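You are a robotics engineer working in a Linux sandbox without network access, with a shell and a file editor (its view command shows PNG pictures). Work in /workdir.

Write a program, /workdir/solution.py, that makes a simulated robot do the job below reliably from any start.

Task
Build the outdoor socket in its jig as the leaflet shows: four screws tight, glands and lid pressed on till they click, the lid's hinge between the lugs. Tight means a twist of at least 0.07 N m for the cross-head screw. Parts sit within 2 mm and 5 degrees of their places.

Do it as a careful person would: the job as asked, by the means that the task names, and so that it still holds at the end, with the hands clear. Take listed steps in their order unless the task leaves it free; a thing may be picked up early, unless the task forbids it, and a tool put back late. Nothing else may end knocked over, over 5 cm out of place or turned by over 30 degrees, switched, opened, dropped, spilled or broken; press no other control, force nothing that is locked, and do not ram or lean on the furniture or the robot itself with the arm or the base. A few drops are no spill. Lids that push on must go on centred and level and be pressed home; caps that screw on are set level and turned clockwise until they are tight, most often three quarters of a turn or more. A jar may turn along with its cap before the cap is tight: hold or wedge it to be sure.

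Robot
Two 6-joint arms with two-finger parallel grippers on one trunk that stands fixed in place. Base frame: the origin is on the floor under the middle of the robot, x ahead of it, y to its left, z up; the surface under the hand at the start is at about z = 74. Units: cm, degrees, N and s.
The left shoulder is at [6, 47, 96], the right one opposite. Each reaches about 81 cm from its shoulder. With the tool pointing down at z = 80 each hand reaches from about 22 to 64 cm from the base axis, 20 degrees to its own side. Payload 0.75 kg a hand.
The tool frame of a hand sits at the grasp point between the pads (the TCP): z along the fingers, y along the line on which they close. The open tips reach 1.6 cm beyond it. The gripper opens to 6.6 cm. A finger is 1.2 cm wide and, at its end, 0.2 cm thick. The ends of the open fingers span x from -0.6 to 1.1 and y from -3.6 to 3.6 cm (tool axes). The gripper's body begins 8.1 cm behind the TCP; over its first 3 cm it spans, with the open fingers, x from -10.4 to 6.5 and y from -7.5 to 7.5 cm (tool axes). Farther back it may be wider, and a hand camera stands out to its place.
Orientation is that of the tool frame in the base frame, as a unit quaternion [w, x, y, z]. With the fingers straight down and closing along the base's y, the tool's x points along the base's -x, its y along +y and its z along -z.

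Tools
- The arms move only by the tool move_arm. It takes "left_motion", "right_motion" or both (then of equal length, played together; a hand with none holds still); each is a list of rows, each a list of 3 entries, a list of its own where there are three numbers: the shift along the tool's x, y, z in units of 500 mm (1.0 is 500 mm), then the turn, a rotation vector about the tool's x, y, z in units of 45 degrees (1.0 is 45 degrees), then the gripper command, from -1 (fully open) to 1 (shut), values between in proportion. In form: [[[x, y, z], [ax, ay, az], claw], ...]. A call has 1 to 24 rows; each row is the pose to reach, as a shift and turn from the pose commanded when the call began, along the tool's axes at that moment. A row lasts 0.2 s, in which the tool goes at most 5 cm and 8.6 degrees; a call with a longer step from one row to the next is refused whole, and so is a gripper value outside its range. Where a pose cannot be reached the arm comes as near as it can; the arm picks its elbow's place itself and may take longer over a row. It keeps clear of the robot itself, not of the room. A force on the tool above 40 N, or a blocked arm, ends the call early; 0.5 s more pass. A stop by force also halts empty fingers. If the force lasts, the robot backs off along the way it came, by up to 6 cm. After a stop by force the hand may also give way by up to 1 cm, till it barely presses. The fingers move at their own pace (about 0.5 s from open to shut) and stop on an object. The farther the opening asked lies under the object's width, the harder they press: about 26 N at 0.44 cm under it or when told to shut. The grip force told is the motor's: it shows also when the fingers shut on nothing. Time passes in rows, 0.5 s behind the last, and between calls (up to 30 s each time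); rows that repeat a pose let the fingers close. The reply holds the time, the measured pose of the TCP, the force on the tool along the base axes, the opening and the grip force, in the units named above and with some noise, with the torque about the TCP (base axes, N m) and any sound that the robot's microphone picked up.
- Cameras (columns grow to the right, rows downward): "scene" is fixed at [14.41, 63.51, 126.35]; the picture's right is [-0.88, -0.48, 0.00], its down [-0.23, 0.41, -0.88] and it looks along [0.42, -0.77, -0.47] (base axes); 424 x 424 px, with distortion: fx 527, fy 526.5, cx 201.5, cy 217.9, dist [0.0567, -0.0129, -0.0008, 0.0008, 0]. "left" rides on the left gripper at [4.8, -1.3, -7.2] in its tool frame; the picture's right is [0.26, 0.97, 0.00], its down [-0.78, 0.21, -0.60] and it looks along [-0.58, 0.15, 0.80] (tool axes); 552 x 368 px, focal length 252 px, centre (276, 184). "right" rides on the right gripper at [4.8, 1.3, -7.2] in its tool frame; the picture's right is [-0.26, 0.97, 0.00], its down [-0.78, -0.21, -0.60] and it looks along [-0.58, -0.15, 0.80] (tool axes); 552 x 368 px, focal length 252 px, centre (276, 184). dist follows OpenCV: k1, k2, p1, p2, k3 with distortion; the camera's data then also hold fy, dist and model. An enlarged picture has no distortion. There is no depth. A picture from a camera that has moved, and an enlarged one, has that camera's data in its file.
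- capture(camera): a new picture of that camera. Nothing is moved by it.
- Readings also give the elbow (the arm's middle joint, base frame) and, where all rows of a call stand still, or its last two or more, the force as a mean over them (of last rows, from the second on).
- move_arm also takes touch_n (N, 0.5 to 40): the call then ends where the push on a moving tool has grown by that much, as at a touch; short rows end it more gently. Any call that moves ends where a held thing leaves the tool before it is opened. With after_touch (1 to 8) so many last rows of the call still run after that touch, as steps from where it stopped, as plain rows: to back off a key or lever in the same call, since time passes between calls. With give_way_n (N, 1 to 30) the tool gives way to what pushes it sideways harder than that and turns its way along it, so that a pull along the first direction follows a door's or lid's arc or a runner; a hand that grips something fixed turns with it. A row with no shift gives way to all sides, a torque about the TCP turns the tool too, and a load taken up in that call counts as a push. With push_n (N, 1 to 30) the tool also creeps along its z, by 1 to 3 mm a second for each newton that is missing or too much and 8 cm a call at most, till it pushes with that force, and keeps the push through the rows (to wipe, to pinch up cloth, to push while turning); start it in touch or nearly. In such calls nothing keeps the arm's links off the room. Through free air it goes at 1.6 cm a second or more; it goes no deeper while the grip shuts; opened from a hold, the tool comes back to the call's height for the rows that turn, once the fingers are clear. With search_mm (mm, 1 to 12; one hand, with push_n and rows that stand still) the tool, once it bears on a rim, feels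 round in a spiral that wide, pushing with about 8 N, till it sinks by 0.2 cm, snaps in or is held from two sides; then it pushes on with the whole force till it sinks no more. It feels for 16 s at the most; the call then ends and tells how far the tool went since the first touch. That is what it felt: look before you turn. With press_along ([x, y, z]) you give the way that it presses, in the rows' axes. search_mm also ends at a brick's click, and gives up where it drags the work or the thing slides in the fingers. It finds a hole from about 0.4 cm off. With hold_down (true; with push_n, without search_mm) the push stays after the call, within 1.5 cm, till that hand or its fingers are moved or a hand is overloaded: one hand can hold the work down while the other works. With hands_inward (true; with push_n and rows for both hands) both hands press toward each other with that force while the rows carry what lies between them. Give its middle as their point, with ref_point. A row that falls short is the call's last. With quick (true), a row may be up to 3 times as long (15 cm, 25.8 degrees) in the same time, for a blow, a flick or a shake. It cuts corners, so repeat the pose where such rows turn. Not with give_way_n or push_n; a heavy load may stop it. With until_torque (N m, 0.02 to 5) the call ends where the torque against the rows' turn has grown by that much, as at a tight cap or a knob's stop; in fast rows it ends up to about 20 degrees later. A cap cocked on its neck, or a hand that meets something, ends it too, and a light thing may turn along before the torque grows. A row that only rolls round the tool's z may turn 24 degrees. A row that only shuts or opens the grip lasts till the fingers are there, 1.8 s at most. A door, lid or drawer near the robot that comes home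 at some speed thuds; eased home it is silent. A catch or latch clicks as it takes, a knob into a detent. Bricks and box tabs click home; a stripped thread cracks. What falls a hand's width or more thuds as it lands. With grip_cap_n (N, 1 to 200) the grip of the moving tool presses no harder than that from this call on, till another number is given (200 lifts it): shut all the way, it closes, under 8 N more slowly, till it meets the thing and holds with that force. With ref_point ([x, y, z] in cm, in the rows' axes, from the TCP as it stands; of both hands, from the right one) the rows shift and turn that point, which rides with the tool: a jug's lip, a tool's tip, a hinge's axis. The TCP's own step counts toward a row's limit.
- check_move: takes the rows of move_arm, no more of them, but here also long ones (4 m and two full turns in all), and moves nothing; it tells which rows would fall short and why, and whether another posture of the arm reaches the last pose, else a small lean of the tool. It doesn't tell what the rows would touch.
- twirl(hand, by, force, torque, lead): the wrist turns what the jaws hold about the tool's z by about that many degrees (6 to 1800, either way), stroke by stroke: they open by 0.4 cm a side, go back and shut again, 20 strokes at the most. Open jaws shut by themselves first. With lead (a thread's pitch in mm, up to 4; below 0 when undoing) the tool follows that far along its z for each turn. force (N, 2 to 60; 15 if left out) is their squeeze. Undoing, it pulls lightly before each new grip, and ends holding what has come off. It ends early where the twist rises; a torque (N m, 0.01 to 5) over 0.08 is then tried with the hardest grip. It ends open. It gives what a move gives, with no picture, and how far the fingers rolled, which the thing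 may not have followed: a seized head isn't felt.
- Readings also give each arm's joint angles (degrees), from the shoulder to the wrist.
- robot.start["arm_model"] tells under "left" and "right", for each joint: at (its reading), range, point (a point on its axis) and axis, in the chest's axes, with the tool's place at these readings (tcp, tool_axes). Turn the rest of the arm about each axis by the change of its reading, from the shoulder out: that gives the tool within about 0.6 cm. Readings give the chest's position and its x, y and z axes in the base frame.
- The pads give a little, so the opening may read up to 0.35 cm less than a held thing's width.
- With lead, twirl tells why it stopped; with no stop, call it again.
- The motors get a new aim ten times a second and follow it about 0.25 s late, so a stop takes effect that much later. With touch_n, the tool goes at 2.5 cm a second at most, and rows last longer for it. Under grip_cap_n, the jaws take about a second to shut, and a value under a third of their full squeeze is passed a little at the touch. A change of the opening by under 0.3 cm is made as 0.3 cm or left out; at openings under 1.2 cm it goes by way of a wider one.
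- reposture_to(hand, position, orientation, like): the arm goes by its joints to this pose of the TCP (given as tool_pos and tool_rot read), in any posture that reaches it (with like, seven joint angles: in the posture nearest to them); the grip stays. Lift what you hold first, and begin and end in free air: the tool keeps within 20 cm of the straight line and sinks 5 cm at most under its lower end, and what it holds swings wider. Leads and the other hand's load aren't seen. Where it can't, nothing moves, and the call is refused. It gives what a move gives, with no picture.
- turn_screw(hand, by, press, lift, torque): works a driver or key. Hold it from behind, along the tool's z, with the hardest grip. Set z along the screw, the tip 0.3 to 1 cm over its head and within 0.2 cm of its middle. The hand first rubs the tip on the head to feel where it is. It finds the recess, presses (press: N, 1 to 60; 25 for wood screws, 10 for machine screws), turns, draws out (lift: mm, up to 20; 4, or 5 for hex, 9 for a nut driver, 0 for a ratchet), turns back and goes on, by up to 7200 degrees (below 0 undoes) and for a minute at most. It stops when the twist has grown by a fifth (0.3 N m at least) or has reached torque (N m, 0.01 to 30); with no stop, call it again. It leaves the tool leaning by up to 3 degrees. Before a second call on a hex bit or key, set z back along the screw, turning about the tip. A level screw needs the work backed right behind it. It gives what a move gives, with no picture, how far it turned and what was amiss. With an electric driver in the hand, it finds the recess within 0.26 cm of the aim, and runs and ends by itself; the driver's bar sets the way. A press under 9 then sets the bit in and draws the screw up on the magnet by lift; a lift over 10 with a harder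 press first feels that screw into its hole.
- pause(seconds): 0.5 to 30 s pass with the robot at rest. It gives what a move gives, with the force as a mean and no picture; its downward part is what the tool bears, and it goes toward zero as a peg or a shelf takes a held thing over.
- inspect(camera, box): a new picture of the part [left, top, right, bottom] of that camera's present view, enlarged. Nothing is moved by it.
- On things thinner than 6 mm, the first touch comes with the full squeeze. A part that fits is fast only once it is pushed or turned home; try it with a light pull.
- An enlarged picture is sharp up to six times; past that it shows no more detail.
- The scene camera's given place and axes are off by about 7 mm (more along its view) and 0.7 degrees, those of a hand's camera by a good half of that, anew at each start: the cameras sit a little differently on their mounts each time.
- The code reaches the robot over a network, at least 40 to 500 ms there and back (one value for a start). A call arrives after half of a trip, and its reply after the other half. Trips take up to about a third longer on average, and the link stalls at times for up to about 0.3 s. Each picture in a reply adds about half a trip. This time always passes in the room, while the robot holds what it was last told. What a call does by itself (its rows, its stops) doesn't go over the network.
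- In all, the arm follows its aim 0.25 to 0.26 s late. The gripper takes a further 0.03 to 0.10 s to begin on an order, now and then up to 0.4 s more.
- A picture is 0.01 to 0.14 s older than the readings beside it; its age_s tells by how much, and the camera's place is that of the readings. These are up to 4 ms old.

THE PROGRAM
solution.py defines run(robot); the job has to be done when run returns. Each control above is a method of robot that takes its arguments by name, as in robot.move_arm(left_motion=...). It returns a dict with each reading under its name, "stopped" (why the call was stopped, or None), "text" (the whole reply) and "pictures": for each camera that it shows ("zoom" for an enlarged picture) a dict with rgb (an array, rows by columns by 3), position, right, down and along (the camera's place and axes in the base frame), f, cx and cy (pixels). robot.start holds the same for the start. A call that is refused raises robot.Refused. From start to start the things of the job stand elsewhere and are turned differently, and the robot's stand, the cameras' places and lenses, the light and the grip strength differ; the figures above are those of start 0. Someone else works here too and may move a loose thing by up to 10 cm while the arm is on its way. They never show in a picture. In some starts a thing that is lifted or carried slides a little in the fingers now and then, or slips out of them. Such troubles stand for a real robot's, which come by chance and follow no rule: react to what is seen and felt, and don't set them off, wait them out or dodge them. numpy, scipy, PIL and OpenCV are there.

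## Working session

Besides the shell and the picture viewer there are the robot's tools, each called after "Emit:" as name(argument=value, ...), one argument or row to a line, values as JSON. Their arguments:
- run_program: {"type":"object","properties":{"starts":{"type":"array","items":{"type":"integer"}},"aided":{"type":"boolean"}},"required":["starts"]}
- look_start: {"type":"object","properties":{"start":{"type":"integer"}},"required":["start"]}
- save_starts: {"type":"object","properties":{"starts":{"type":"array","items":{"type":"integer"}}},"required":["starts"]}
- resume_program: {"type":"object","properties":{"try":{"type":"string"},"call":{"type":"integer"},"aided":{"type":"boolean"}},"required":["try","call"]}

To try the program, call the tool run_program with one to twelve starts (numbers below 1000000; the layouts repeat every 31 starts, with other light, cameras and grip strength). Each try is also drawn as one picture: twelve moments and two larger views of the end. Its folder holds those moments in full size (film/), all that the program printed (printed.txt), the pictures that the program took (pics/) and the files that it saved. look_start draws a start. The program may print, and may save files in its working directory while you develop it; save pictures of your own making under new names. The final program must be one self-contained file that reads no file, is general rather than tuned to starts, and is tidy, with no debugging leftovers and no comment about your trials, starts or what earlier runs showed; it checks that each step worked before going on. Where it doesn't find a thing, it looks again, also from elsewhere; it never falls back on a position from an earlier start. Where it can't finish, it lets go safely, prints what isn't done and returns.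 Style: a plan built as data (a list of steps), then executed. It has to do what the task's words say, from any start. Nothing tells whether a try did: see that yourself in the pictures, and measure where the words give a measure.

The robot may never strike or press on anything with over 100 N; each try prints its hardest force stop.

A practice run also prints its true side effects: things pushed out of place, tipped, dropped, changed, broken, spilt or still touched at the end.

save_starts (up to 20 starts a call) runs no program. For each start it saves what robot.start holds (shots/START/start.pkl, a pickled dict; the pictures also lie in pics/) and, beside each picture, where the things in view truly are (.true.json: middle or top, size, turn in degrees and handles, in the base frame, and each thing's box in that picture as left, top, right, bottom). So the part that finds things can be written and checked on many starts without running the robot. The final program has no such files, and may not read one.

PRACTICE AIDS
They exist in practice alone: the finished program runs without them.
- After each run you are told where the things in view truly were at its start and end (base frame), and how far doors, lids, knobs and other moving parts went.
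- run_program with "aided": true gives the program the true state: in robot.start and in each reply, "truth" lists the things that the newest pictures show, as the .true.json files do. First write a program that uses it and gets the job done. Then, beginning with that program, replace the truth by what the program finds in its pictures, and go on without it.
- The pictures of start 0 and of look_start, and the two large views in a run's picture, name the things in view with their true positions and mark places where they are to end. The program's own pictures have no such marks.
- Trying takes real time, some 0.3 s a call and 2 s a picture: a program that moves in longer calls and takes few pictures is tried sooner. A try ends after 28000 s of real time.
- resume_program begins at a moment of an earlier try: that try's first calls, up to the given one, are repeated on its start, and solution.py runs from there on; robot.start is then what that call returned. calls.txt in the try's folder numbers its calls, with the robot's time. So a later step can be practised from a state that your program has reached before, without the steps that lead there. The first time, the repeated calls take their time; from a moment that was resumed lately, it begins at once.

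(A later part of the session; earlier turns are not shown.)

```bash
cd /workdir; cat src/80_hands.py src/83_driver.py
```

```text
# ---------------------------------------------------------------- picking up and setting down

RELAYS = [(x, y) for x in (29, 32, 35, 38, 41, 44) for y in range(-18, 19, 3)]


class Hands(Eyes):
    """Picks parts up, and passes them from hand to hand or from grip to grip by way of the table."""

    def risk(self, arm, part, grip, T, obstacles, seated=False):
        """How awkward it is for an arm to hold a part at T, coming from above or along the seat's axis; inf if it cannot."""
        tool = T @ grip.T
        if tool[2, 2] > -0.15:
            return np.inf
        drop, lift, opening = (T[:3, 2] * grip.drop, T[:3, 2] * part.lift, grip.loose) if seated else (0, Z * 3, grip.opening)
        way = arm.through([pose(lift) @ tool, pose(drop) @ tool], spare=2.5)
        if way is None:
            return np.inf
        above, q = way
        balls = np.vstack([self.balls(arm, p, opening, False) for p in (q, above)])
        tips, body = (self.room(balls[which], obstacles, False) for which in (balls[:, 3] == 0, balls[:, 3] > 0))
        if tips < part.gap or body < 0 or balls[:, 2].min() < TABLE - 0.1 and part is not self.gasket:
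            return np.inf
        cramp = min(arm.leeway(q), arm.leeway(above), 15)
        straight = min(abs(q[4]), abs(above[4]))
        near = 0.3 / (min(tips, 2) - part.gap + 0.2) + 1 / (min(body, 2.5) + 0.3) - 0.35
        near += 2.5 * max(1.5 - self.room(balls[balls[:, 3] > 0], [t for t in obstacles if t is self.driver]), 0)
        stretch = max(45 - q[2], 0) / 20 + 250 / min(q[2], above[2]) ** 2
        return near + 3 / cramp + max(20 - straight, 0) / 10 + grip.cost / 2 + seated * (stretch + grip.drop_cost)

    def choices(self, part, ways, poses, seated=False):
        """For each arm and grip that can hold the part in one of these poses: the least risk, and that pose."""
        obstacles, found = self.placed(part), {}
        for arm, grip, T in itertools.product(self.arms, ways, poses):
            risk = self.risk(arm, part, grip, T, obstacles, seated)
            if risk < found.get((arm, grip), (np.inf,))[0]:
                found[arm, grip] = risk, T
        return found

    def relays(self, part, rests, away=0.0):
        """Poses on the table at free places that both hands reach, at least so far from where the part is."""
        def space(place):
            ball = np.array([[*place, TABLE + 5, 0]])
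            return min([6.0] + [t.shape.distance(apply(inv(t.T), ball[:, :3] - Z * h))[0] - part.radius
                                for t in self.placed(part) for h in (4.5, 2)])

        def rank(place):
            far = max(norm(arm.shoulder[:2] - place) for arm in self.arms)
            return max(far - 56, 0) + 2 * (6 - space(place)) + 0.05 * norm(part.T[:2, 3] - place)

        best = []
        for place in sorted(RELAYS, key=rank):
            if space(place) > 1.5 and norm(part.T[:2, 3] - place) > away and all(norm(np.subtract(place, p)) > 5 for p in best):
                best.append(place)
        return [T for place in best[:4] for rest in rests
                for T in part.facings(flat(*place, TABLE) @ rest, 60 if part.round and rest[2, 2] > 0.9 else 15)]

    def first_move(self, part, starts, ends, relays):
        """The arm, the grip, the poses between which to move the part, and whether that is one of the ends and no relay."""
        def cheapest(options, poses, bound):
            """The best of these ways to hold the part that also works in one of the poses."""
            found = (bound,)
            for (arm, grip), (risk, T) in options:
                for place in poses if risk + grip.cost / 2 + 0.35 < found[0] else ():
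                    if not grip.rough or place[2, :3] @ T[2, :3] > 0.85:
                        found = min(found, (risk + self.risk(arm, part, grip, place, obstacles), arm, grip, T, place),
                                    key=lambda f: f[0])
            return found

        obstacles = self.placed(part)
        best = min(((risk + ends[key][0], *key, T, ends[key][1], True) for key, (risk, T) in starts.items() if key in ends),
                   key=lambda move: move[0], default=(np.inf,))
        starts, ends = (sorted(options.items(), key=lambda option: option[1][0]) for options in (starts, ends))
        for relay in relays if starts and ends else ():
            poses = part.alike(relay)[::2 if part.round else 1]
            onward = cheapest(ends, poses, best[0] - starts[0][1][0] - 0.5)
            there = cheapest(starts, poses, best[0] - onward[0] - 0.2) if len(onward) > 1 else ()
            if len(there) > 1:
                best = (there[0] + onward[0] + 0.2, *there[1:], False)
        return best[1:]

    def plan(self, part, aside=False, goals=()):
        """The next move with a part: the arm, the grip, the pose to bring it to, and whether that is the last move.

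        None if there is no way.  The part is to go to its seat, or to one of the `goals`, or `aside` on the table.
        """
        pinches = [grip for waist in part.waists[:1 + (part.up[2] < -0.5)] for grip in part.pinches(waist)]
        starts = {**self.choices(part, part.grips, part.alike(part.T)), **self.choices(part, pinches, [part.T])}
        ends = self.choices(part, part.grips, goals or part.alike(self.jig.T @ part.seat)[:None if part.round else 1], not goals)
        upright = [rest for rest in part.rests if rest[2, 2] > 0.9]
        same = [max(part.rests, key=lambda rest: max(T[2, :3] @ part.up for T in part.alike(rest)))] * bool(part.tumbled)
        better = [rest for rest in part.rests if 0.5 < rest[2, 2] - part.up[2] < 1.6]
        if aside:
            ends = {(arm, copy.copy(grip)): end for (arm, grip), end in ends.items()}
        move = self.first_move(part, starts, ends, self.relays(part, upright + same, 12 * aside))
        last = bool(move) and move[-1]
        if not move and starts and ends and better:
            ends = self.choices(part, [grip for grip in pinches if not grip.rough],
                                [T for relay in self.relays(part, better)[::2] for T in part.alike(relay)[::1 + 3 * part.round]])
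            move = self.first_move(part, starts, ends, self.relays(part, same))
        if not move:
            return None
        arm, grip, start, goal, _ = move
        grip.cost += 0.3                       # so that another one gets its turn if this one fails
        grip = copy.copy(grip)
        grip.T = inv(part.T) @ start @ grip.T
        return arm, grip, goal @ inv(start) @ part.T, last

    def carrier(self, part):
        """The stand if the part is on it, else the part itself."""
        return self.stand if any(held is part for held, _ in self.stand.holds) else part

    def detach(self, part):
        """Notes that a part no longer goes with any other thing."""
        for thing in self.things:
            thing.hold([h for h in thing.holds if thing is not part and h[0] is not part])

    def holder(self, thing):
        return next((arm for arm in self.arms if arm.held is thing), None)

    def pick(self, arm, part, grip):
        """Takes hold of a part and lifts it.  Gives False if it lies elsewhere than was thought."""
        def above(height):
            """The tool's pose on its way in, where the fingers' ends are so far over the part's top."""
            T = part.T @ grip.T
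            return T @ pose(Z * (height + part.heights.max() - apply(T, TIP)[2]) / T[2, 2])

        before, onward = part.T, [part.T @ grip.T, pose(Z * 3) @ part.T @ grip.T]
        self.open_hand(arm, grip.opening)
        self.travel(arm, onward[1] if arm.through([above(2.5), *onward]) is None else above(2.5), *onward)
        carrier = self.carrier(part)
        if not self.locate(arm, carrier, 1.0, 8):
            carrier.lose()
            return False
        if carrier is not part and not self.locate(arm, part, 0.4, 8):
            if part.fallen:
                self.detach(part)
            self.carrier(part).lose()
            return False
        moved = untwist(inv(before) @ part.T)
        if norm(moved[:3]) > 2.5 or norm(moved[3:]) > 20 or self.risk(arm, part, grip, part.T, self.placed(part)) == np.inf:
            return False
        for _ in range(4):
            arm.go(above(0.6), rest=2)
            if not self.locate(arm, part, 0.1):
                return False
            if norm(arm.off(above(0.6))) < 0.3:
                break
        goal = part.T @ grip.T
        floor = part.heights.min() if part.tumbled else TABLE
        dig = floor - apply(goal, hand_cloud(grip.opening, arm.sign)[:, :3])[:, 2].min()
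        within = min(0.15, (grip.opening - grip.width) / 4)
        if dig > -0.3 * part.tumbled:
            arm.settle(pose(Z * (dig + 0.3)) @ goal, within=within, depth=0.15)
            arm.feel(pose(Z * dig) @ goal, -Z, 0.6, step=0.12)
        else:
            if within < 0.12:
                arm.settle(above(0.3), goal[:3, 2], within=within)
            arm.settle(goal, goal[:3, 2], within=0.15, depth=0.1, tries=8)
        tool = arm.T
        arm.jaws(0, part.squeeze)
        if not grip.least < arm.width < grip.width + 0.3:
            arm.jaws(grip.opening)
            arm.go(above(2))
            part.fallen = True
            return False
        arm.held, arm.grip, arm.grasped, part.losses = part, inv(tool) @ part.T, arm.width, 0
        arm.grip[1, 3] = inv(grip.T)[1, 3]
        self.detach(part)
        arm.go(pose(Z * 3) @ arm.T, step=0.6, rest=2)
        arm.lifted = arm.q
        if not grip.rough:
            self.regard(arm, 0.15, 2)
        return True

    def release(self, arm, opening):
        part, arm.held = arm.held, None
        part.T = arm.T @ arm.grip
        arm.jaws(opening)
        return part

    def set_down(self, arm, grip, T):
        """Sets the held part on the table."""
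        part = arm.held
        self.travel(arm, pose(Z * 3) @ T @ inv(arm.grip), T @ inv(arm.grip))
        if not grip.rough:
            self.regard(arm)
        tool = T @ inv(arm.grip)
        arm.go(pose(Z * 1.0) @ tool, step=0.5)
        arm.feel(tool, -Z, 1.2, apply(arm.grip, part.shape.centre))
        arm.push([np.zeros(3)])
        self.release(arm, grip.opening)
        part.T, part.fallen = levelled(pose(np.r_[part.T[:2, 3], T[2, 3]], part.T), T[2, :3]), True
        part.askew = part.tumbled
        arm.go(pose(Z * 3.5) @ arm.T, rest=2)
        if not self.locate(arm, part, 0.8, 48 if grip.rough else 8):
            part.lose()

    def put_down(self, arm):
        """Sets the held part on the table in the easiest way that there is."""
        part, grip = arm.held, copy.copy(self.errand[1])
        part.T, grip.T = arm.T @ arm.grip, inv(arm.grip)
        obstacles = self.placed(part)
        poses = [T for relay in self.relays(part, part.rests) for T in part.alike(relay)[::1 + part.round]]
        risks = [self.risk(arm, part, grip, T, obstacles) + 3 * (1 - T[2, 2]) for T in poses]
        if min(risks, default=np.inf) < np.inf:
            self.set_down(arm, grip, poses[np.argmin(risks)])

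# ---------------------------------------------------------------- the electric driver

DRIVER_GRIPS = [Grip(4.2, 6.0, z, heading, 82, True, 0.4, 0, z / 10 + abs(heading) / 5)
                for z in (15.5, 17, 18.5) for heading in (0, -4, 4, -8, 8, -12, 12)]
DRIVER_WEIGHT = 4.0
RAKE_TILTS = (0, 15, -15)


class Driving(Hands):
    """Works the electric driver.  The hand holds it from the side, so that its camera sees the bit."""

    def comfort(self, arm, poses, opening, obstacles):
        """How much room the joints and the hand have in these tool poses; below 0 if they will not do."""
        way = arm.through(poses)
        if way is None:
            return -9.0
        return min(min(3.0, (arm.leeway(q) - 2) / 4, (abs(q[4]) - 15) / 8, self.room(self.balls(arm, q, opening, False), obstacles))
                   for q in way)

    def take_driver(self, height=0.0):
        """Takes the driver out of its block, holding it at least so far from its tip."""
        driver = self.driver

        def poses(grip):
            T = driver.T @ grip.T
            return [T @ pose(-Z * 7), T, pose(Z * 8.5) @ T]

        def merit(arm, grip):
            return self.comfort(arm, poses(grip), grip.opening, self.placed(driver)) - grip.cost

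        self.search([driver])
        arm = min(self.arms, key=lambda arm: norm(arm.shoulder - driver.middle))
        ways = [grip for grip in DRIVER_GRIPS if grip.T[2, 3] > height]
        grip = max(ways, key=lambda grip: merit(arm, grip))
        self.open_hand(arm, grip.opening)
        self.travel(arm, *poses(grip))
        if not self.locate(arm, driver, 1.0, 16):
            self.park(arm)
            driver.put(None)
            raise Trouble('the driver is not where it was')
        grip = max(ways, key=lambda grip: merit(arm, grip))
        driver.hold([])
        for back in (5, 3.2):
            arm.go(driver.T @ grip.T @ pose(-Z * back), rest=2)
            self.locate(arm, driver, 0.2)
        T = driver.T @ grip.T
        arm.settle(T, T[:3, 2], within=0.12, depth=0.12)
        tool = arm.T
        arm.jaws(0)
        arm.held, arm.grip, arm.grasped = driver, inv(tool) @ driver.T, arm.width
        arm.sag += arm.give(arm.q, -Z * DRIVER_WEIGHT, TIP)
        arm.go(pose(Z * 8.5) @ tool, step=0.7, rest=2)
        self.regard(arm, 0.3, 5)
        return arm

    def stance(self, arm, tip, stroke=np.zeros(3), headings=range(-80, 81, 10), tilts=(0,)):
        """The driver's pose with its bit at that point in which the arm has most room, also after a stroke; and that room."""
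        def rated(heading, tilt):
            T = flat(*tip, heading) @ turned(Y * tilt)
            poses = [pose(shift) @ T @ inv(arm.grip) for shift in (Z * 3, Z * 0, stroke)]
            return T, self.comfort(arm, poses, arm.width, obstacles) - abs(heading - np.median(headings)) / 400 - abs(tilt) / 100

        obstacles = self.placed()
        return max(itertools.starmap(rated, itertools.product(headings, tilts)), key=lambda way: way[1])

    @staticmethod
    def behind(part, way):
        """Where the bit comes down to push a part that way."""
        points = apply(part.T, part.shape.points)
        tip = part.middle + way * (((points - part.middle) @ way).min() - 0.8)
        return np.r_[tip[:2], part.heights.min() + min(np.ptp(part.heights) / 5, 0.35)]

    def clearing(self, arm, part):
        """The nearest place where a hand gets at a part from many sides, and to which it can slide straight."""
        def free(shift):
            points = [apply(pose(shift * k) @ part.T, part.spots) + Z * 0.3 for k in np.linspace(0, 1, 10)]
            gaps = [self.room(np.c_[p, np.zeros(len(p))], obstacles, False) for p in points]
            bit = self.behind(part, unit(shift)) + np.outer(np.arange(0.5, 9, 0.5), Z)
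            return (all(gap > min(gaps[0] - 0.05 + 0.15 * k, 0.25 if raised else 1.0) for k, gap in enumerate(gaps)) and
                    self.room(np.c_[bit, np.zeros(len(bit))], obstacles) > 0.35)

        def reached(shift):
            tips = [self.behind(part, unit(shift)) + shift * k for k in (0, 1, 0.5)]
            return all(self.stance(arm, tip, unit(shift) * 2, tilts=RAKE_TILTS)[1] > 0.3 for tip in tips)

        def sides(shift):
            T = flat(*(part.middle + shift)[:2], TABLE + min(np.ptp(part.heights) * 0.8, 3.6))
            return len({heading for heading, grip in probes for arm in self.arms
                        if self.risk(arm, part, grip, T, obstacles) < 1.8})

        obstacles, raised = self.placed(part), part.heights.min() > TABLE + 0.5
        probes = [(heading, grip) for heading in range(-90, 91, 15) for grip in grips(0, OPEN, 0, (heading,), (22, 36, 48))]
        for shift in (np.r_[way, 0] * far for far in range(3, 28, 2) for way in ring(1, 24)):
            if free(shift) and sides(shift) >= 5 and reached(shift):
                return part.middle + shift
        part.lose()
        raise Trouble('there is no room to move the %s to' % part.name)

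    def rake(self, part):
        """Pushes a part along with the driver's bit, stroke by stroke, to where a hand reaches it."""
        def stroke():
            way = (goal - part.middle) * (1, 1, 0)
            return self.behind(part, unit(way)), unit(way) * min(norm(way) + 1, 4.2)

        arm = self.holder(self.driver) or self.take_driver(18)
        goal, part.fallen, part.askew = self.clearing(arm, part), True, True
        for _ in range(20):
            if norm((goal - part.middle)[:2]) < 1.5:
                return
            T, comfort = self.stance(arm, *stroke(), tilts=RAKE_TILTS)
            if comfort < -0.2:
                raise Trouble('the driver does not get behind the ' + part.name)
            self.travel(arm, pose(Z * 3) @ T @ inv(arm.grip), T @ inv(arm.grip), margin=1.0)
            self.regard(arm)
            before = part.middle
            if not self.locate(arm, part, 1.0, 16):
                part.lose()
                raise Trouble('the %s does not show' % part.name)
            goal = goal + part.middle - before
            tip, shift = stroke()
            tool = pose(tip, T) @ inv(arm.grip)
            for step in (Z * 3, Z * 0, shift, shift * 0.85, shift * 0.85 + Z * 3):
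                arm.go(pose(step) @ tool, step=0.4)
            part.T = pose(shift * 0.6) @ part.T
            if part.heights.min() > TABLE + 0.5 or not self.locate(arm, part, 2.0, 56):
                part.lose()
                self.search([part])
                if self.plan(part):
                    return
```

```bash
cd /workdir; cat src/85_job.py src/88_plan.py src/90_run.py
```

```text
# ---------------------------------------------------------------- the job

SEEKING = np.vstack([[0, 0], ring(0.18, 5)[[0, 2, 4, 1, 3]], ring(0.35, 7)[[0, 3, 6, 2, 5, 1, 4]]])    # strokes across a hole
# Places along the foot of the terminal strip where it may be pushed, each with the direction that it faces.
SHOVES = [(s * np.array(p), s * out) for s in (-1, 1)
          for p, out in (((1.7, 0, 0), X), ((-1.1, 0.8, 0), Y), ((0, 0.8, 0), Y), ((1.1, 0.8, 0), Y))]


class Job(Driving):
    """The steps of the leaflet."""

    errand = None
    retried = False
    shoves = 0

    def calibrate_cameras(self):
        for arm in self.arms:
            self.calibrate(arm)

    def calibrate_arms(self):
        """Finds the jig and looks at it from several places."""
        self.search([self.jig])
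        for side, position, heading, lean in LOOKOUTS:
            arm, T = getattr(self, side), pose(position, pointing(heading, lean))
            if self.in_view(arm, self.jig, T) > 0.7 and blur(arm.doubt(self.jig.T, arm.solve(T))) > 0.2:
                self.travel(arm, T)
                self.locate(arm, self.jig)

    def survey(self):
        self.search(self.things[:8])

    def fetch(self, part, aside=False, goals=()):
        """Gets a part into a hand that can take it to its seat or a goal; gives the arm, grip and pose.  Or puts it aside."""
        self.stow_driver()
        arm = self.holder(part)
        self.retried = bool(arm) and not self.retried
        if arm:
            self.travel(arm, arm.lifted)
            self.regard(arm, 0.3, 4)
            if not self.retried:
                self.put_down(arm)
                if not arm.held and part.T is not None:
                    part.lose()
        for _ in range(14):
            if not self.holder(part):
                self.search([self.carrier(part)])
                self.errand = self.plan(part, aside, goals)
                if not self.errand and goals:
                    break
                if not self.errand:
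                    self.make_way(part)
                    continue
                if not self.pick(self.errand[0], part, self.errand[1]):
                    continue
            arm, grip, goal, last = self.errand
            if not last:
                self.set_down(arm, grip, goal)
            if last or aside:
                return arm, grip, goal
        raise Trouble('could not get hold of the ' + part.name)

    def make_way(self, part):
        """Puts aside what keeps the hands from a part or its seat, or else rakes the part out to where they reach it."""
        for other in (self.strip, self.gasket, self.insert, self.lid):
            if other is not part and other.T is not None and not other.fixed:
                T, other.T = other.T, None
                helps = self.plan(part)
                other.T = T
                if helps and self.plan(other, True):
                    self.fetch(other, True)
                    return
        if self.carrier(part) is not part or not self.choices(part, part.grips, part.alike(self.jig.T @ part.seat), True):
            raise Trouble('there is no way to bring the %s to its place' % part.name)
        if part in self.screws:
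            part.lose()
            raise Trouble('no hand gets at ' + part.name)
        self.rake(part)
        self.stow_driver()

    def sight_jig(self, arm, goal):
        """Unless the arm is known well in that posture, corrects it from one nearby where the held part hides little of the jig."""
        def merit(T):
            q = arm.solve(T, goal, spare=1)
            if q is None or self.room(self.balls(arm, q, arm.width), self.placed()) < 1.5:
                return -np.inf
            return min(self.in_view(arm, self.jig, T), 0.6) - 0.006 * arm.apart(q, goal)

        views = [pose(shift) @ arm.tool(goal) for shift in itertools.product((-8, -4, -2, 0, 2, 4), range(-8, 9, 4), (0, 3, 7))]
        for T in sorted(views, key=merit, reverse=True)[:4]:
            print('  doubt %.2f' % blur(arm.doubt(self.jig.T, goal)))  # DEV
            if blur(arm.doubt(self.jig.T, goal)) > 0.16 and merit(T) > -np.inf:
                self.travel(arm, arm.solve(T, goal))
                if not self.locate(arm, self.jig):
                    arm.forget()

    def line_up(self, arm, seat, height, reference, within=0.08):
        """Brings the held part to rest on the axis of its seat, that far from it."""
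        part, way, place = arm.held, -seat[:3, 2], inv(reference.T) @ seat
        for attempt in range(6):
            self.regard(arm)
            if not self.locate(arm, reference) and blur(arm.doubt(seat)) > 0.2:
                raise Trouble('the %s does not show' % reference.name)
            T, point = reference.T @ place @ pose(Z * height) @ inv(arm.grip), apply(arm.grip, Z * part.shape.low[2])
            off = arm.off(T, point)
            print('  line up', off.round(2), rotvec(arm.T @ inv(T)).round(1))  # DEV
            if arm.near(T, way, point, within * 1.2 + attempt ** 2 / 100, 0.25) and norm(rotvec(arm.T @ inv(T))) < 1.2 + attempt / 5:
                return T, point
            arm.settle(T, way, point, within * (1 + attempt / 4))
        raise Trouble('the %s cannot be lined up' % part.name)

    def bring(self, part):
        """Fetches a part and holds it before its seat."""
        arm, grip, seat = self.fetch(part)
        poses = [seat @ pose(Z * height) @ inv(arm.grip) for height in (part.lift, grip.drop)]
        way = arm.through(poses)
        if way is not None:
            self.sight_jig(arm, way[0])
        self.travel(arm, *poses)
        return arm, grip, seat

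    def leave(self, arm, grip, seat, away=4.0):
        """Lets go of a part at its seat and backs off."""
        part = self.release(arm, grip.loose)
        part.T, part.fixed = seat, True
        arm.go(pose(seat[:3, 2] * away) @ arm.T, step=0.6, rest=2)
        arm.jaws(OPEN)

    def sits(self, arm, part, seat):
        """Looks whether a part lies in its seat, and notes where it is.  None if it does not show."""
        if not self.locate(arm, self.jig):
            return None
        pic = self.snap(arm, apply(part.T, part.shape.points), 1.0)
        reach, prior = (0.6, spread(0.3, 0.3, 6, 4)) if part.period else (0.2, spread(0.3, 0.02, 4, 4))
        fit = self.match(arm, pic, part, [part.T], reach, prior)
        if fit.score < min(part.sure, 0.55) or fit.count < 60:
            return None
        seen = arm.T @ arm.camera @ fit.T
        sight = (seen - arm.T @ arm.camera)[:3, 3]
        misjudged = np.clip((seat - seen)[:3, 3] @ unit(sight), *np.array([-0.0008, 0.0008]) * (sight @ sight))
        off = untwist(inv(seat) @ pose(misjudged * unit(sight)) @ seen)
        print('  misfit', part.name, off)  # DEV
        part.fixed = all(np.less([norm(off[:2]), abs(off[2]), norm(off[3:])], part.misfit))
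        part.T, part.askew = seat if part.fixed else seen, not part.fixed
        return part.fixed

    def verify(self, part):
        """Makes sure that a part lies in its seat; in doubt, from other sides too.  The strip need only be near it."""
        seat, seen = part.T, False
        for arm, q in [(self.errand[0], None), *self.viewpoints(part.middle, 18)]:
            if q is not None:
                self.travel(arm, q)
            seen |= self.sits(arm, part, seat) is not None
            if seen and (part.fixed or part is self.strip):
                return
        if not seen:
            part.lose(fallen=True)
        raise Trouble('the %s does not sit right' % part.name)

    def fit(self, part, seat_it):
        """Brings a part to its seat, seats it in its own way and makes sure of it.  The jig is then known by the big ones too."""
        if not part.fixed:
            seat_it(*self.bring(part))
        self.verify(part)
        if part in (self.box, self.gasket, self.insert):
            self.jig.hold(self.jig.holds + [(part, inv(self.jig.T) @ part.T)])

    @staticmethod
    def work_in(arm, seat, point, depth, step=0.2):
        """Brings the held part along its seat's axis to `depth` of it, wriggling it where it catches."""
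        T, way, arm.heard = seat @ inv(arm.grip), -seat[:3, 2], ''
        for _ in range(3):
            short = arm.feel(T, way, 0.3, point, 4, step)
            aim = max(short - 0.6, 0)
            if short > depth and not arm.wriggle(pose(-way * aim) @ T, way, point, SEEKING @ seat[:3, :2].T, max(depth - aim, 0.3), 3):
                break
            if -arm.off(T, point) @ way < depth:
                return
        arm.go(pose(-way * arm.held.lift) @ T, step=0.4)
        raise Trouble('the %s does not go in' % arm.held.name)

    def press_home(self, arm, way, point, forces):
        """Pushes ever harder till there is a click."""
        T = arm.T
        for force in forces:
            arm.push([way * force * k for k in (0.7, 0.85, 1)], point, T)
            print('   press', force, arm.off(T, point).round(2), arm.force.round(1))  # DEV
            if 'snap' in arm.heard:
                break
        arm.push([way * force * k for k in (0.6, 0.3, 0)], point, arm.T)
        return 'snap' in arm.heard

    def poke(self, arm, spot):
        """Presses down on a spot under the hand with the shut fingers till there is a click."""
        point = min((TIP + X * x for x in (-0.48, 0.48)), key=lambda p: apply(arm.T, p)[2])
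        T = pose(spot - apply(arm.T, point)) @ arm.T
        arm.jaws(0)
        arm.settle(pose(Z * 0.9) @ T, point=point, within=0.15)
        arm.feel(T, -Z, 0.3, point)
        clicked = self.press_home(arm, -Z, point, (10, 15, 20, 25, 30, 34))
        arm.go(pose(Z * 4) @ T, step=0.6, rest=2)
        arm.jaws(OPEN)
        return clicked

    def seat_box(self, arm, grip, seat):
        _, point = self.line_up(arm, seat, 5.9, self.jig, 0.1)
        self.work_in(arm, seat, point, 0.4, step=0.4)
        self.leave(arm, grip, seat)

    def lay_strip(self, arm, grip, seat):
        """Lets the strip go over its pocket: lower down the fingers have no room to open."""
        self.line_up(arm, seat, 4.0, self.jig, 0.12)
        self.line_up(arm, seat, grip.drop, self.jig, 0.04)
        self.leave(arm, grip, seat, 5.0)

    def strip_astray(self):
        """How far the strip is turned from its seat if it lies in the box, as it must if it shows nowhere; else None."""
        strip, seat = self.strip, self.jig.T @ self.strip.seat
        if self.holder(strip) or not self.box.fixed:
            return None
        with contextlib.suppress(Trouble):
            self.search([strip])
        if strip.T is None:
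            return 180
        if norm((strip.middle - seat[:3, 3])[:2]) < 3:
            return min(norm(rotvec(inv(T) @ strip.T)) for T in strip.alike(seat))
        return None

    def empty_box(self):
        """Takes the box out of the jig and tips the strip out of it, low over the table."""
        box, strip = self.box, self.strip
        self.detach(box)
        box.fixed, self.shoves = False, 0
        strip.T, strip.last_seen, strip.fallen, strip.losses = None, box.middle, True, 0
        tipped = [pose(Z * 2.5) @ box.resting(128 * axis) for axis in (X, Y)]
        try:
            arm, _, T = self.fetch(box, goals=[T for relay in self.relays(box, tipped) for T in box.alike(relay)])
            tool = T @ inv(arm.grip)
            self.travel(arm, pose(Z * 3) @ tool, tool)
            arm.go(tool, rest=8)
            strip.T = flat(*apply(T, Z * BOX_HEIGHT)[:2], TABLE)
            arm.go(pose(Z * 3) @ tool)
        finally:
            if self.holder(box):
                self.put_down(self.holder(box))
        strip.lose()

    def place_strip(self):
        """Gets the strip into its pocket.  If it has come to lie in the box the wrong way, it is first tipped out again."""
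        astray = self.strip_astray()
        if astray is not None and (astray > 40 or self.shoves > 20):
            self.empty_box()
            astray = None
        if self.box not in dict(self.jig.holds):
            self.fit(self.box, self.seat_box)
        if astray is None:
            self.fit(self.strip, self.lay_strip)
        if not self.strip.fixed:
            self.nudge_strip()

    def nudge_strip(self):
        """Pushes the strip, which has caught on the rim of its pocket, with the driver's bit till it drops in."""
        def tool(tip, z):
            return pose(apply(seat, np.r_[np.clip(tip[:2], -2.25, 2.25), z]), upright) @ inv(arm.grip)

        strip = self.strip
        seat = min(strip.alike(self.jig.T @ strip.seat), key=lambda T: norm(rotvec(inv(T) @ strip.T)))
        arm = self.holder(self.driver) or self.take_driver()
        upright, _ = self.stance(arm, seat[:3, 3])
        self.travel(arm, tool(X, 7.5))
        for k in range(12):
            self.regard(arm)
            if self.sits(arm, strip, seat):
                break
            self.shoves += 1
            now = inv(seat) @ strip.T
            spot, out = max(SHOVES, key=lambda s: (apply(now, s[0]) - s[0]) @ (s[1] * (1, 1.6, 0) + 0.5 * Z))
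            over = max((apply(now, spot) - spot) @ out, 0)
            touch = apply(now, spot + Z) + 0.28 * out
            start, end = touch + 0.3 * out, touch - (over + 0.06 + 0.01 * k) * out
            print('  shove', spot, 'over %.2f' % over, start.round(2), end.round(2))  # DEV
            tip = arm.grip[:3, 3]
            arm.go(tool(start, 3.2), rest=2)
            arm.settle(tool(start, 2.3), point=tip, within=0.1)
            arm.go(tool(start, 0.75), step=0.3, rest=2)
            print('   down', arm.off(tool(start, 0.75), tip).round(2), arm.force)  # DEV
            arm.go(tool(end, 0.75), step=0.08, rest=2)
            print('   end', arm.off(tool(end, 0.75), tip).round(2), arm.force)  # DEV
            arm.go(tool(start, 0.9), step=0.2)
            arm.go(tool(start, 3.2), step=0.5, rest=2)
        arm.go(tool(X, 3.2))
        arm.go(tool(X, 7.5), rest=2)
        if not strip.fixed:
            raise Trouble('the terminal strip does not drop into its pocket')

    def press_in(self, gland):
        if gland.fixed:
            return
        arm, grip, seat = self.bring(gland)
        _, point = self.line_up(arm, seat, 1.2, self.jig, 0.06)
        self.work_in(arm, seat, point, 0.6)
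        if not self.press_home(arm, -seat[:3, 2], point, (10, 14, 18, 22, 26)):
            arm.go(seat @ pose(Z * gland.lift) @ inv(arm.grip), step=0.4)
            raise Trouble('the %s did not click' % gland.name)
        self.leave(arm, grip, seat, gland.lift)

    def seat_gasket(self, arm, grip, seat):
        self.line_up(arm, seat, 1.3, self.jig, 0.12)
        self.line_up(arm, seat, grip.drop, self.jig, 0.06)
        self.leave(arm, grip, seat)

    def seat_insert(self, arm, grip, seat):
        self.line_up(arm, seat, 3.5, self.jig, 0.2)
        _, point = self.line_up(arm, seat, 2.0, self.jig, 0.05)
        self.work_in(arm, seat, point, 0.9)
        self.leave(arm, grip, seat)

    def seat_screw(self, arm, grip, seat):
        self.hole.T = pose(seat[:3, 3] - Z * 0.8)
        self.locate(arm, self.jig)
        self.locate(arm, self.hole, 0.15)
        for k in range(10):
            aim = self.hole.T[:3, 3] + np.r_[0.35 * SEEKING[max(k - 2, 0)], 0.8]
            above, point = self.line_up(arm, pose(aim, seat), 1.5, self.hole, 0.04)
            T = pose(-Z * 1.5) @ above
            short = arm.feel(T, -Z, 0.0, point, force=2.0, step=0.25)
            if short < 0.38 or short < 0.9 and arm.wriggle(T, -Z, point, at_height(0.8 * SEEKING[:6], 0), 0.3, 2):
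                break
            arm.go(pose(Z * 0.3) @ above, step=0.4)
        else:
            raise Trouble('%s does not go into its hole' % arm.held.name)
        self.leave(arm, grip, seat)

    def drive(self, screw):
        """Runs a screw in till the driver's clutch clicks."""
        arm = self.holder(self.driver) or self.take_driver()
        hole = apply(self.jig.T, screw.seat[:3, 3])
        head, _ = self.stance(arm, hole)
        self.travel(arm, pose(Z * 2) @ head @ inv(arm.grip))
        if self.locate(arm, self.jig) and self.locate(arm, screw, 0.2):
            head[:2, 3] += np.clip(screw.T[:3, 3] - hole, -0.08, 0.08)[:2]
        _, tip = self.line_up(arm, head, 0.6, self.jig, 0.15)
        T = head @ inv(arm.grip)
        for _ in range(4):
            arm.settle(pose(-Z * 0.1) @ T, point=tip, within=0.08, depth=0.15)
            arm.feel(T, -Z, 1.0, tip, force=1.5)
            if arm.near(T, Z, tip, 0.2, 1.0):
                break
        arm.heard, forces = '', np.linspace(2, 12, 5)
        for _ in range(8):
            arm.push([-Z * force for force in forces], tip, pose(Z * arm.off(T, tip)[2]) @ T, rest=10)
            forces = [12]
            if 'click' in arm.heard:
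                break
        sunk = arm.near(pose(-Z * 0.8) @ T, Z, tip, 0.3, 0.25)
        print('   drive', arm.off(T, tip), arm.force)  # DEV
        arm.push([-Z * 6, -Z * 2], tip)
        unwound = arm.T @ arm.grip @ turned(Z * 3) @ inv(arm.grip)
        arm.go(unwound, step=0.3, rest=2)
        arm.go(pose(Z * 1.8) @ unwound, step=0.25, rest=2)
        if 'click' not in arm.heard or not sunk:
            raise Trouble('%s did not run in tight' % screw.name)
        screw.T = pose(hole - Z * 0.43)

    def stow_driver(self):
        arm = self.holder(self.driver)
        if not arm:
            return
        self.bore.T = self.block.T
        mouth, _ = self.stance(arm, self.bore.T[:3, 3], -Z * BORE_DEPTH, yaw_of(self.block.T) + np.arange(-15, 16, 3))
        self.travel(arm, pose(Z * 2.5) @ mouth @ inv(arm.grip))
        if not self.locate(arm, self.bore, 1.2):
            raise Trouble('the hole in the tool block does not show')
        _, tip = self.line_up(arm, pose(self.bore.T[:3, 3], mouth), 0.8, self.bore, 0.12)
        self.work_in(arm, pose(self.bore.T[:3, 3] - Z * BORE_DEPTH, mouth), tip, 0.9, step=0.4)
        arm.sag -= arm.give(arm.q, -Z * DRIVER_WEIGHT, TIP)
        arm.push([np.zeros(3)])
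        self.release(arm, OPEN)
        self.driver.T = pose(self.bore.T[:3, 3] - Z * BORE_DEPTH, levelled(self.driver.T))
        self.driver.hold([(self.block, inv(self.driver.T) @ self.block.T)])
        self.driver.askew = True
        arm.go(arm.T @ pose(-Z * 7), rest=2)

    def seat_lid(self, arm, grip, seat):
        self.line_up(arm, seat, 1.8, self.jig, 0.15)
        _, point = self.line_up(arm, seat, 0.9, self.jig, 0.05)
        self.work_in(arm, seat, point, 0.37)
        self.leave(arm, grip, seat)
        self.lid.fixed = False
        if 'snap' not in arm.heard and not self.poke(arm, apply(seat, Z * 0.95)):
            raise Trouble('the lid did not click')
        self.lid.fixed = True

    def clear_hands(self):
        for arm in self.arms:
            self.park(arm)

    def give_up(self):
        """Puts down what the hands hold and takes them clear."""
        for arm in self.arms:
            with contextlib.suppress(Trouble, self.robot.Refused):
                if arm.held is self.driver:
                    self.stow_driver()
                elif arm.held:
                    self.put_down(arm)
                self.park(arm)


# ---------------------------------------------------------------- the plan

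def make_plan(job):
    """The steps in the leaflet's order: what each is for, its method and that method's arguments."""
    return [
        ('see how the cameras sit', job.calibrate_cameras),
        ('find the jig and see how the arms read', job.calibrate_arms),
        ('find the parts and the driver', job.survey),
        ('set the box into the jig', job.fit, job.box, job.seat_box),
        ('lay the terminal strip into its pocket', job.place_strip),
        *[('press in the ' + gland.name, job.press_in, gland) for gland in job.glands],
        ('lay the gasket on the box', job.fit, job.gasket, job.seat_gasket),
        ('set the insert on the gasket', job.fit, job.insert, job.seat_insert),
        *[('stand %s in its hole' % screw.name, job.fit, screw, job.seat_screw) for screw in job.screws],
        *[('drive %s tight' % job.screws[k].name, job.drive, job.screws[k]) for k in (0, 3, 1, 2)],
        ('put the driver back', job.stow_driver),
        ('press the lid on', job.fit, job.lid, job.seat_lid),
        ('take the hands clear', job.clear_hands),
    ]


def attempt(job, task, step, arguments):
    """Does a step, and again if it goes wrong.  Tells whether it worked in the end."""
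    for _ in range(7):
        try:
            step(*arguments)
            return True
        except (Trouble, job.robot.Refused) as trouble:
            print('Trying to %s: %s' % (task, trouble))
    return False


def run(robot):
    job = Job(robot)
    plan = make_plan(job)
    for number, (task, step, *arguments) in enumerate(plan):
        if not attempt(job, task, step, arguments):
            job.give_up()
            print('Not done: ' + '; '.join(left[0] for left in plan[number:]))
            return
    print('The socket is built.')
```

```bash
cd /workdir; sed -n 296,346p src/50_arm.py; sed -n 1,115p src/60_cell.py
```

```text
    def feel(self, T, way, beyond, point=TIP, force=3.0, step=0.2):
        """Goes on along `way` to T and `beyond`, in steps, till it meets that force.  Gives how far short of T it is."""
        short, free = -self.off(T, point) @ way, self.force
        for left in np.arange(short - step, -beyond - step, -step):
            q = self.line(pose(-way * left) @ T)[-1]
            self.way = np.where(np.abs(q - self.q) > 0.5, np.sign(q - self.q), self.way)
            stopped = self.send([q + self.way * FRICTION - self.sag], rest=2)
            short = -self.off(T, point) @ way
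            print('   feel left %.2f short %.2f' % (left, short), self.off(T, point).round(2), (self.force - free).round(1))  # DEV
            if stopped or (free - self.force) @ way > force or short - left > 0.6 + force / 12:
                break
        return short

    def wriggle(self, T, way, point, strokes, depth, tries=1):
        """Bears on toward T, beyond what the tool touches, to one side after another.  Tells whether it got to `depth` of T.

        With several `tries` for a stroke, each is aimed farther by what friction has held the tool back.
        """
        lag = np.zeros(3)
        for stroke in strokes:
            for _ in range(tries):
                aim = pose(stroke + lag) @ T
                if self.solve(aim) is not None:
                    self.go(aim, learn=0, rest=2)
                off = self.off(T, point)
                print('   wriggle', np.round(stroke, 2), lag.round(2), off.round(2), self.force.round(1))  # DEV
                if -off @ way < depth:
                    return True
                miss = np.cross(way, np.cross(stroke - off, way))
                if tries > 1 and norm(miss) > 0.08:
                    lag = np.clip(lag + np.clip(miss, -0.25, 0.25), -0.8, 0.8)
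                else:
                    break
            lag = lag / 2
        return False

    def push(self, forces, point=TIP, T=None, rest=3):
        """Exerts these forces in turn at a point of the tool, which stays at T or where it is."""
        q = self.q if T is None else self.line(T)[-1]
        loads = [self.give(q, force, point) for force in forces]
        return self.send([q - self.sag + d + np.clip(2 * d, -0.7 * FRICTION, 0.7 * FRICTION) for d in loads], rest)

    def jaws(self, opening, squeeze=200):
        """Sets the opening; 0 shuts the fingers with at most that force."""
        self.claw = float(np.clip(1 - 2 * opening / OPEN, -1, 1))
        for _ in range(4):
            before = self.width
            self.send([self.aim], rest=4, grip_cap_n=squeeze)
            if abs(self.width - opening) < 0.15 or abs(self.width - before) < 0.05:
                break

# ---------------------------------------------------------------- the bench

LEANS = (0, 8, 15, 22, 29, 36, 44, 52)
SURE = 0.62      # share of its outline that a thing must show


class Thing:
    """Something on the bench.  `height` is that of its origin where it is first found.

    It looks the same again after a turn by `period`; 0 stands for any turn.
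    `tumbles` are the turns into the poses in which it may lie after a fall; `sunk` are poses in a hole of the stand.
    """

    def __init__(self, name, shape, height, colour=None, period=360, tumbles=()):
        self.name, self.shape, self.height = name, shape, height
        self.colour, self.period = colour, period
        self.radius = norm(shape.points - shape.centre, axis=1).max()
        self.T = self.last_seen = None
        self.fixed = self.fallen = self.askew = False
        self.pad, self.focus, self.sunk = 0.0, shape.points, []
        self.clarity, self.losses = SURE, 0
        self.hold([])
        self.skin = np.vstack([np.linspace(s.a, s.b, 9).reshape(-1, 3) for s in shape.solids])
        self.spots = self.skin[np.unique((self.skin / min(1.5, self.radius / 2)).round(), axis=0, return_index=True)[1]]
        self.rests = [self.resting(turn) for turn in tumbles]

    def resting(self, turn):
        """Its pose when it is turned so and lies on the ground with its middle over the origin."""
        R = rot(turn)
        return pose(-np.r_[R[:2] @ self.shape.centre, (self.shape.points @ R[2]).min()], R)

    @property
    def sure(self):
        """The share of its outline that it must show: less each time that it is lost."""
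        return max(self.clarity * 0.85 ** self.losses, 0.32)

    @property
    def middle(self):
        return apply(self.T, self.shape.centre)

    @property
    def up(self):
        """The vertical in the thing's own axes."""
        return self.T[2, :3]

    @property
    def tumbled(self):
        return self.up[2] < 0.9

    @property
    def heights(self):
        return apply(self.T, self.shape.points)[:, 2]

    def spun(self, T, angles):
        """The pose T turned about the vertical through the thing's middle."""
        return [T @ pose(self.shape.centre, rot(T[2, :3] * a)) @ pose(-self.shape.centre) for a in angles]

    def facings(self, T, step):
        """The pose T turned about the vertical in all the ways that look different."""
        return self.spun(T, np.arange(0, (self.period or 1) if abs(T[2, 2]) > 0.9 else 360, step))

    def hold(self, pairs):
        """Notes the things that come with this one, each with its place; it is known by their looks too."""
        self.holds = pairs
        self.look = Shape(self.shape.solids + [s.moved(place) for t, place in pairs for s in t.shape.solids],
                          self.shape.marks + [m.moved(place) for t, place in pairs for m in t.shape.marks])

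    def put(self, T):
        """Notes where the thing lies, and with it all that comes with it."""
        self.T = T
        for thing, place in self.holds:
            thing.T = None if T is None else T @ place

    def lose(self, fallen=False):
        self.last_seen, self.fixed = np.r_[self.middle[:2], TABLE + 1], False
        self.fallen |= fallen and bool(self.rests)
        self.losses += 1
        self.put(None)


class Grip:
    """A way to hold a part: the fingers' ends meet it at height z, `ahead` and `aside` of its axis.

    The fingers come with `opening`.  At the seat they let go with `loose`, from `drop` above it.
    In a `rough` grip the part may turn till it is `least` wide.
    """

    def __init__(self, width, opening, z, heading, lean, flipped, ahead, aside, cost):
        R = pointing(heading, lean) @ rot(Z * 180 * flipped)
        self.T = pose(rot(Z * heading) @ (ahead, aside, z) - R @ TIP, R)
        self.width, self.opening, self.lean, self.flipped = width, opening, lean, flipped
        self.loose, self.drop, self.drop_cost = opening, 0.0, 0.0
        self.least, self.rough = max(width - 0.5, width / 2), False
        self.cost = cost + lean / 60 + 0.12 * ahead


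def grips(width, opening, z, headings, leans, aheads=(0,), asides=(0,), plain=0.0, cost=0.0):
    """All of these grips.  `plain` is the further cost of a hand whose camera is on the robot's side."""
    return [Grip(width, opening, z, heading, lean, flipped, ahead, aside, cost + (not flipped) * plain)
            for heading in headings for lean in leans for flipped in (True, False) for ahead in aheads
            for aside in asides if ahead <= lean / 9]


def past(solids, ways):
    """The grips whose fingers keep off these solids of the part while they shut."""
    shape = Shape(solids)
    return [g for g in ways if all(shape.distance(apply(g.T, hand_cloud(opening, 1)[:, :3])).min() > 0.3
                                   for opening in (g.width, (g.width + g.opening) / 2, g.opening))]


class Part(Thing):
    """A part of the socket.  `seat` is its place in the jig; it comes there along its axis from `lift` away.

    `waists` are heights on its axis about which it may be pinched from any side; the second serves when it is upside down.
```

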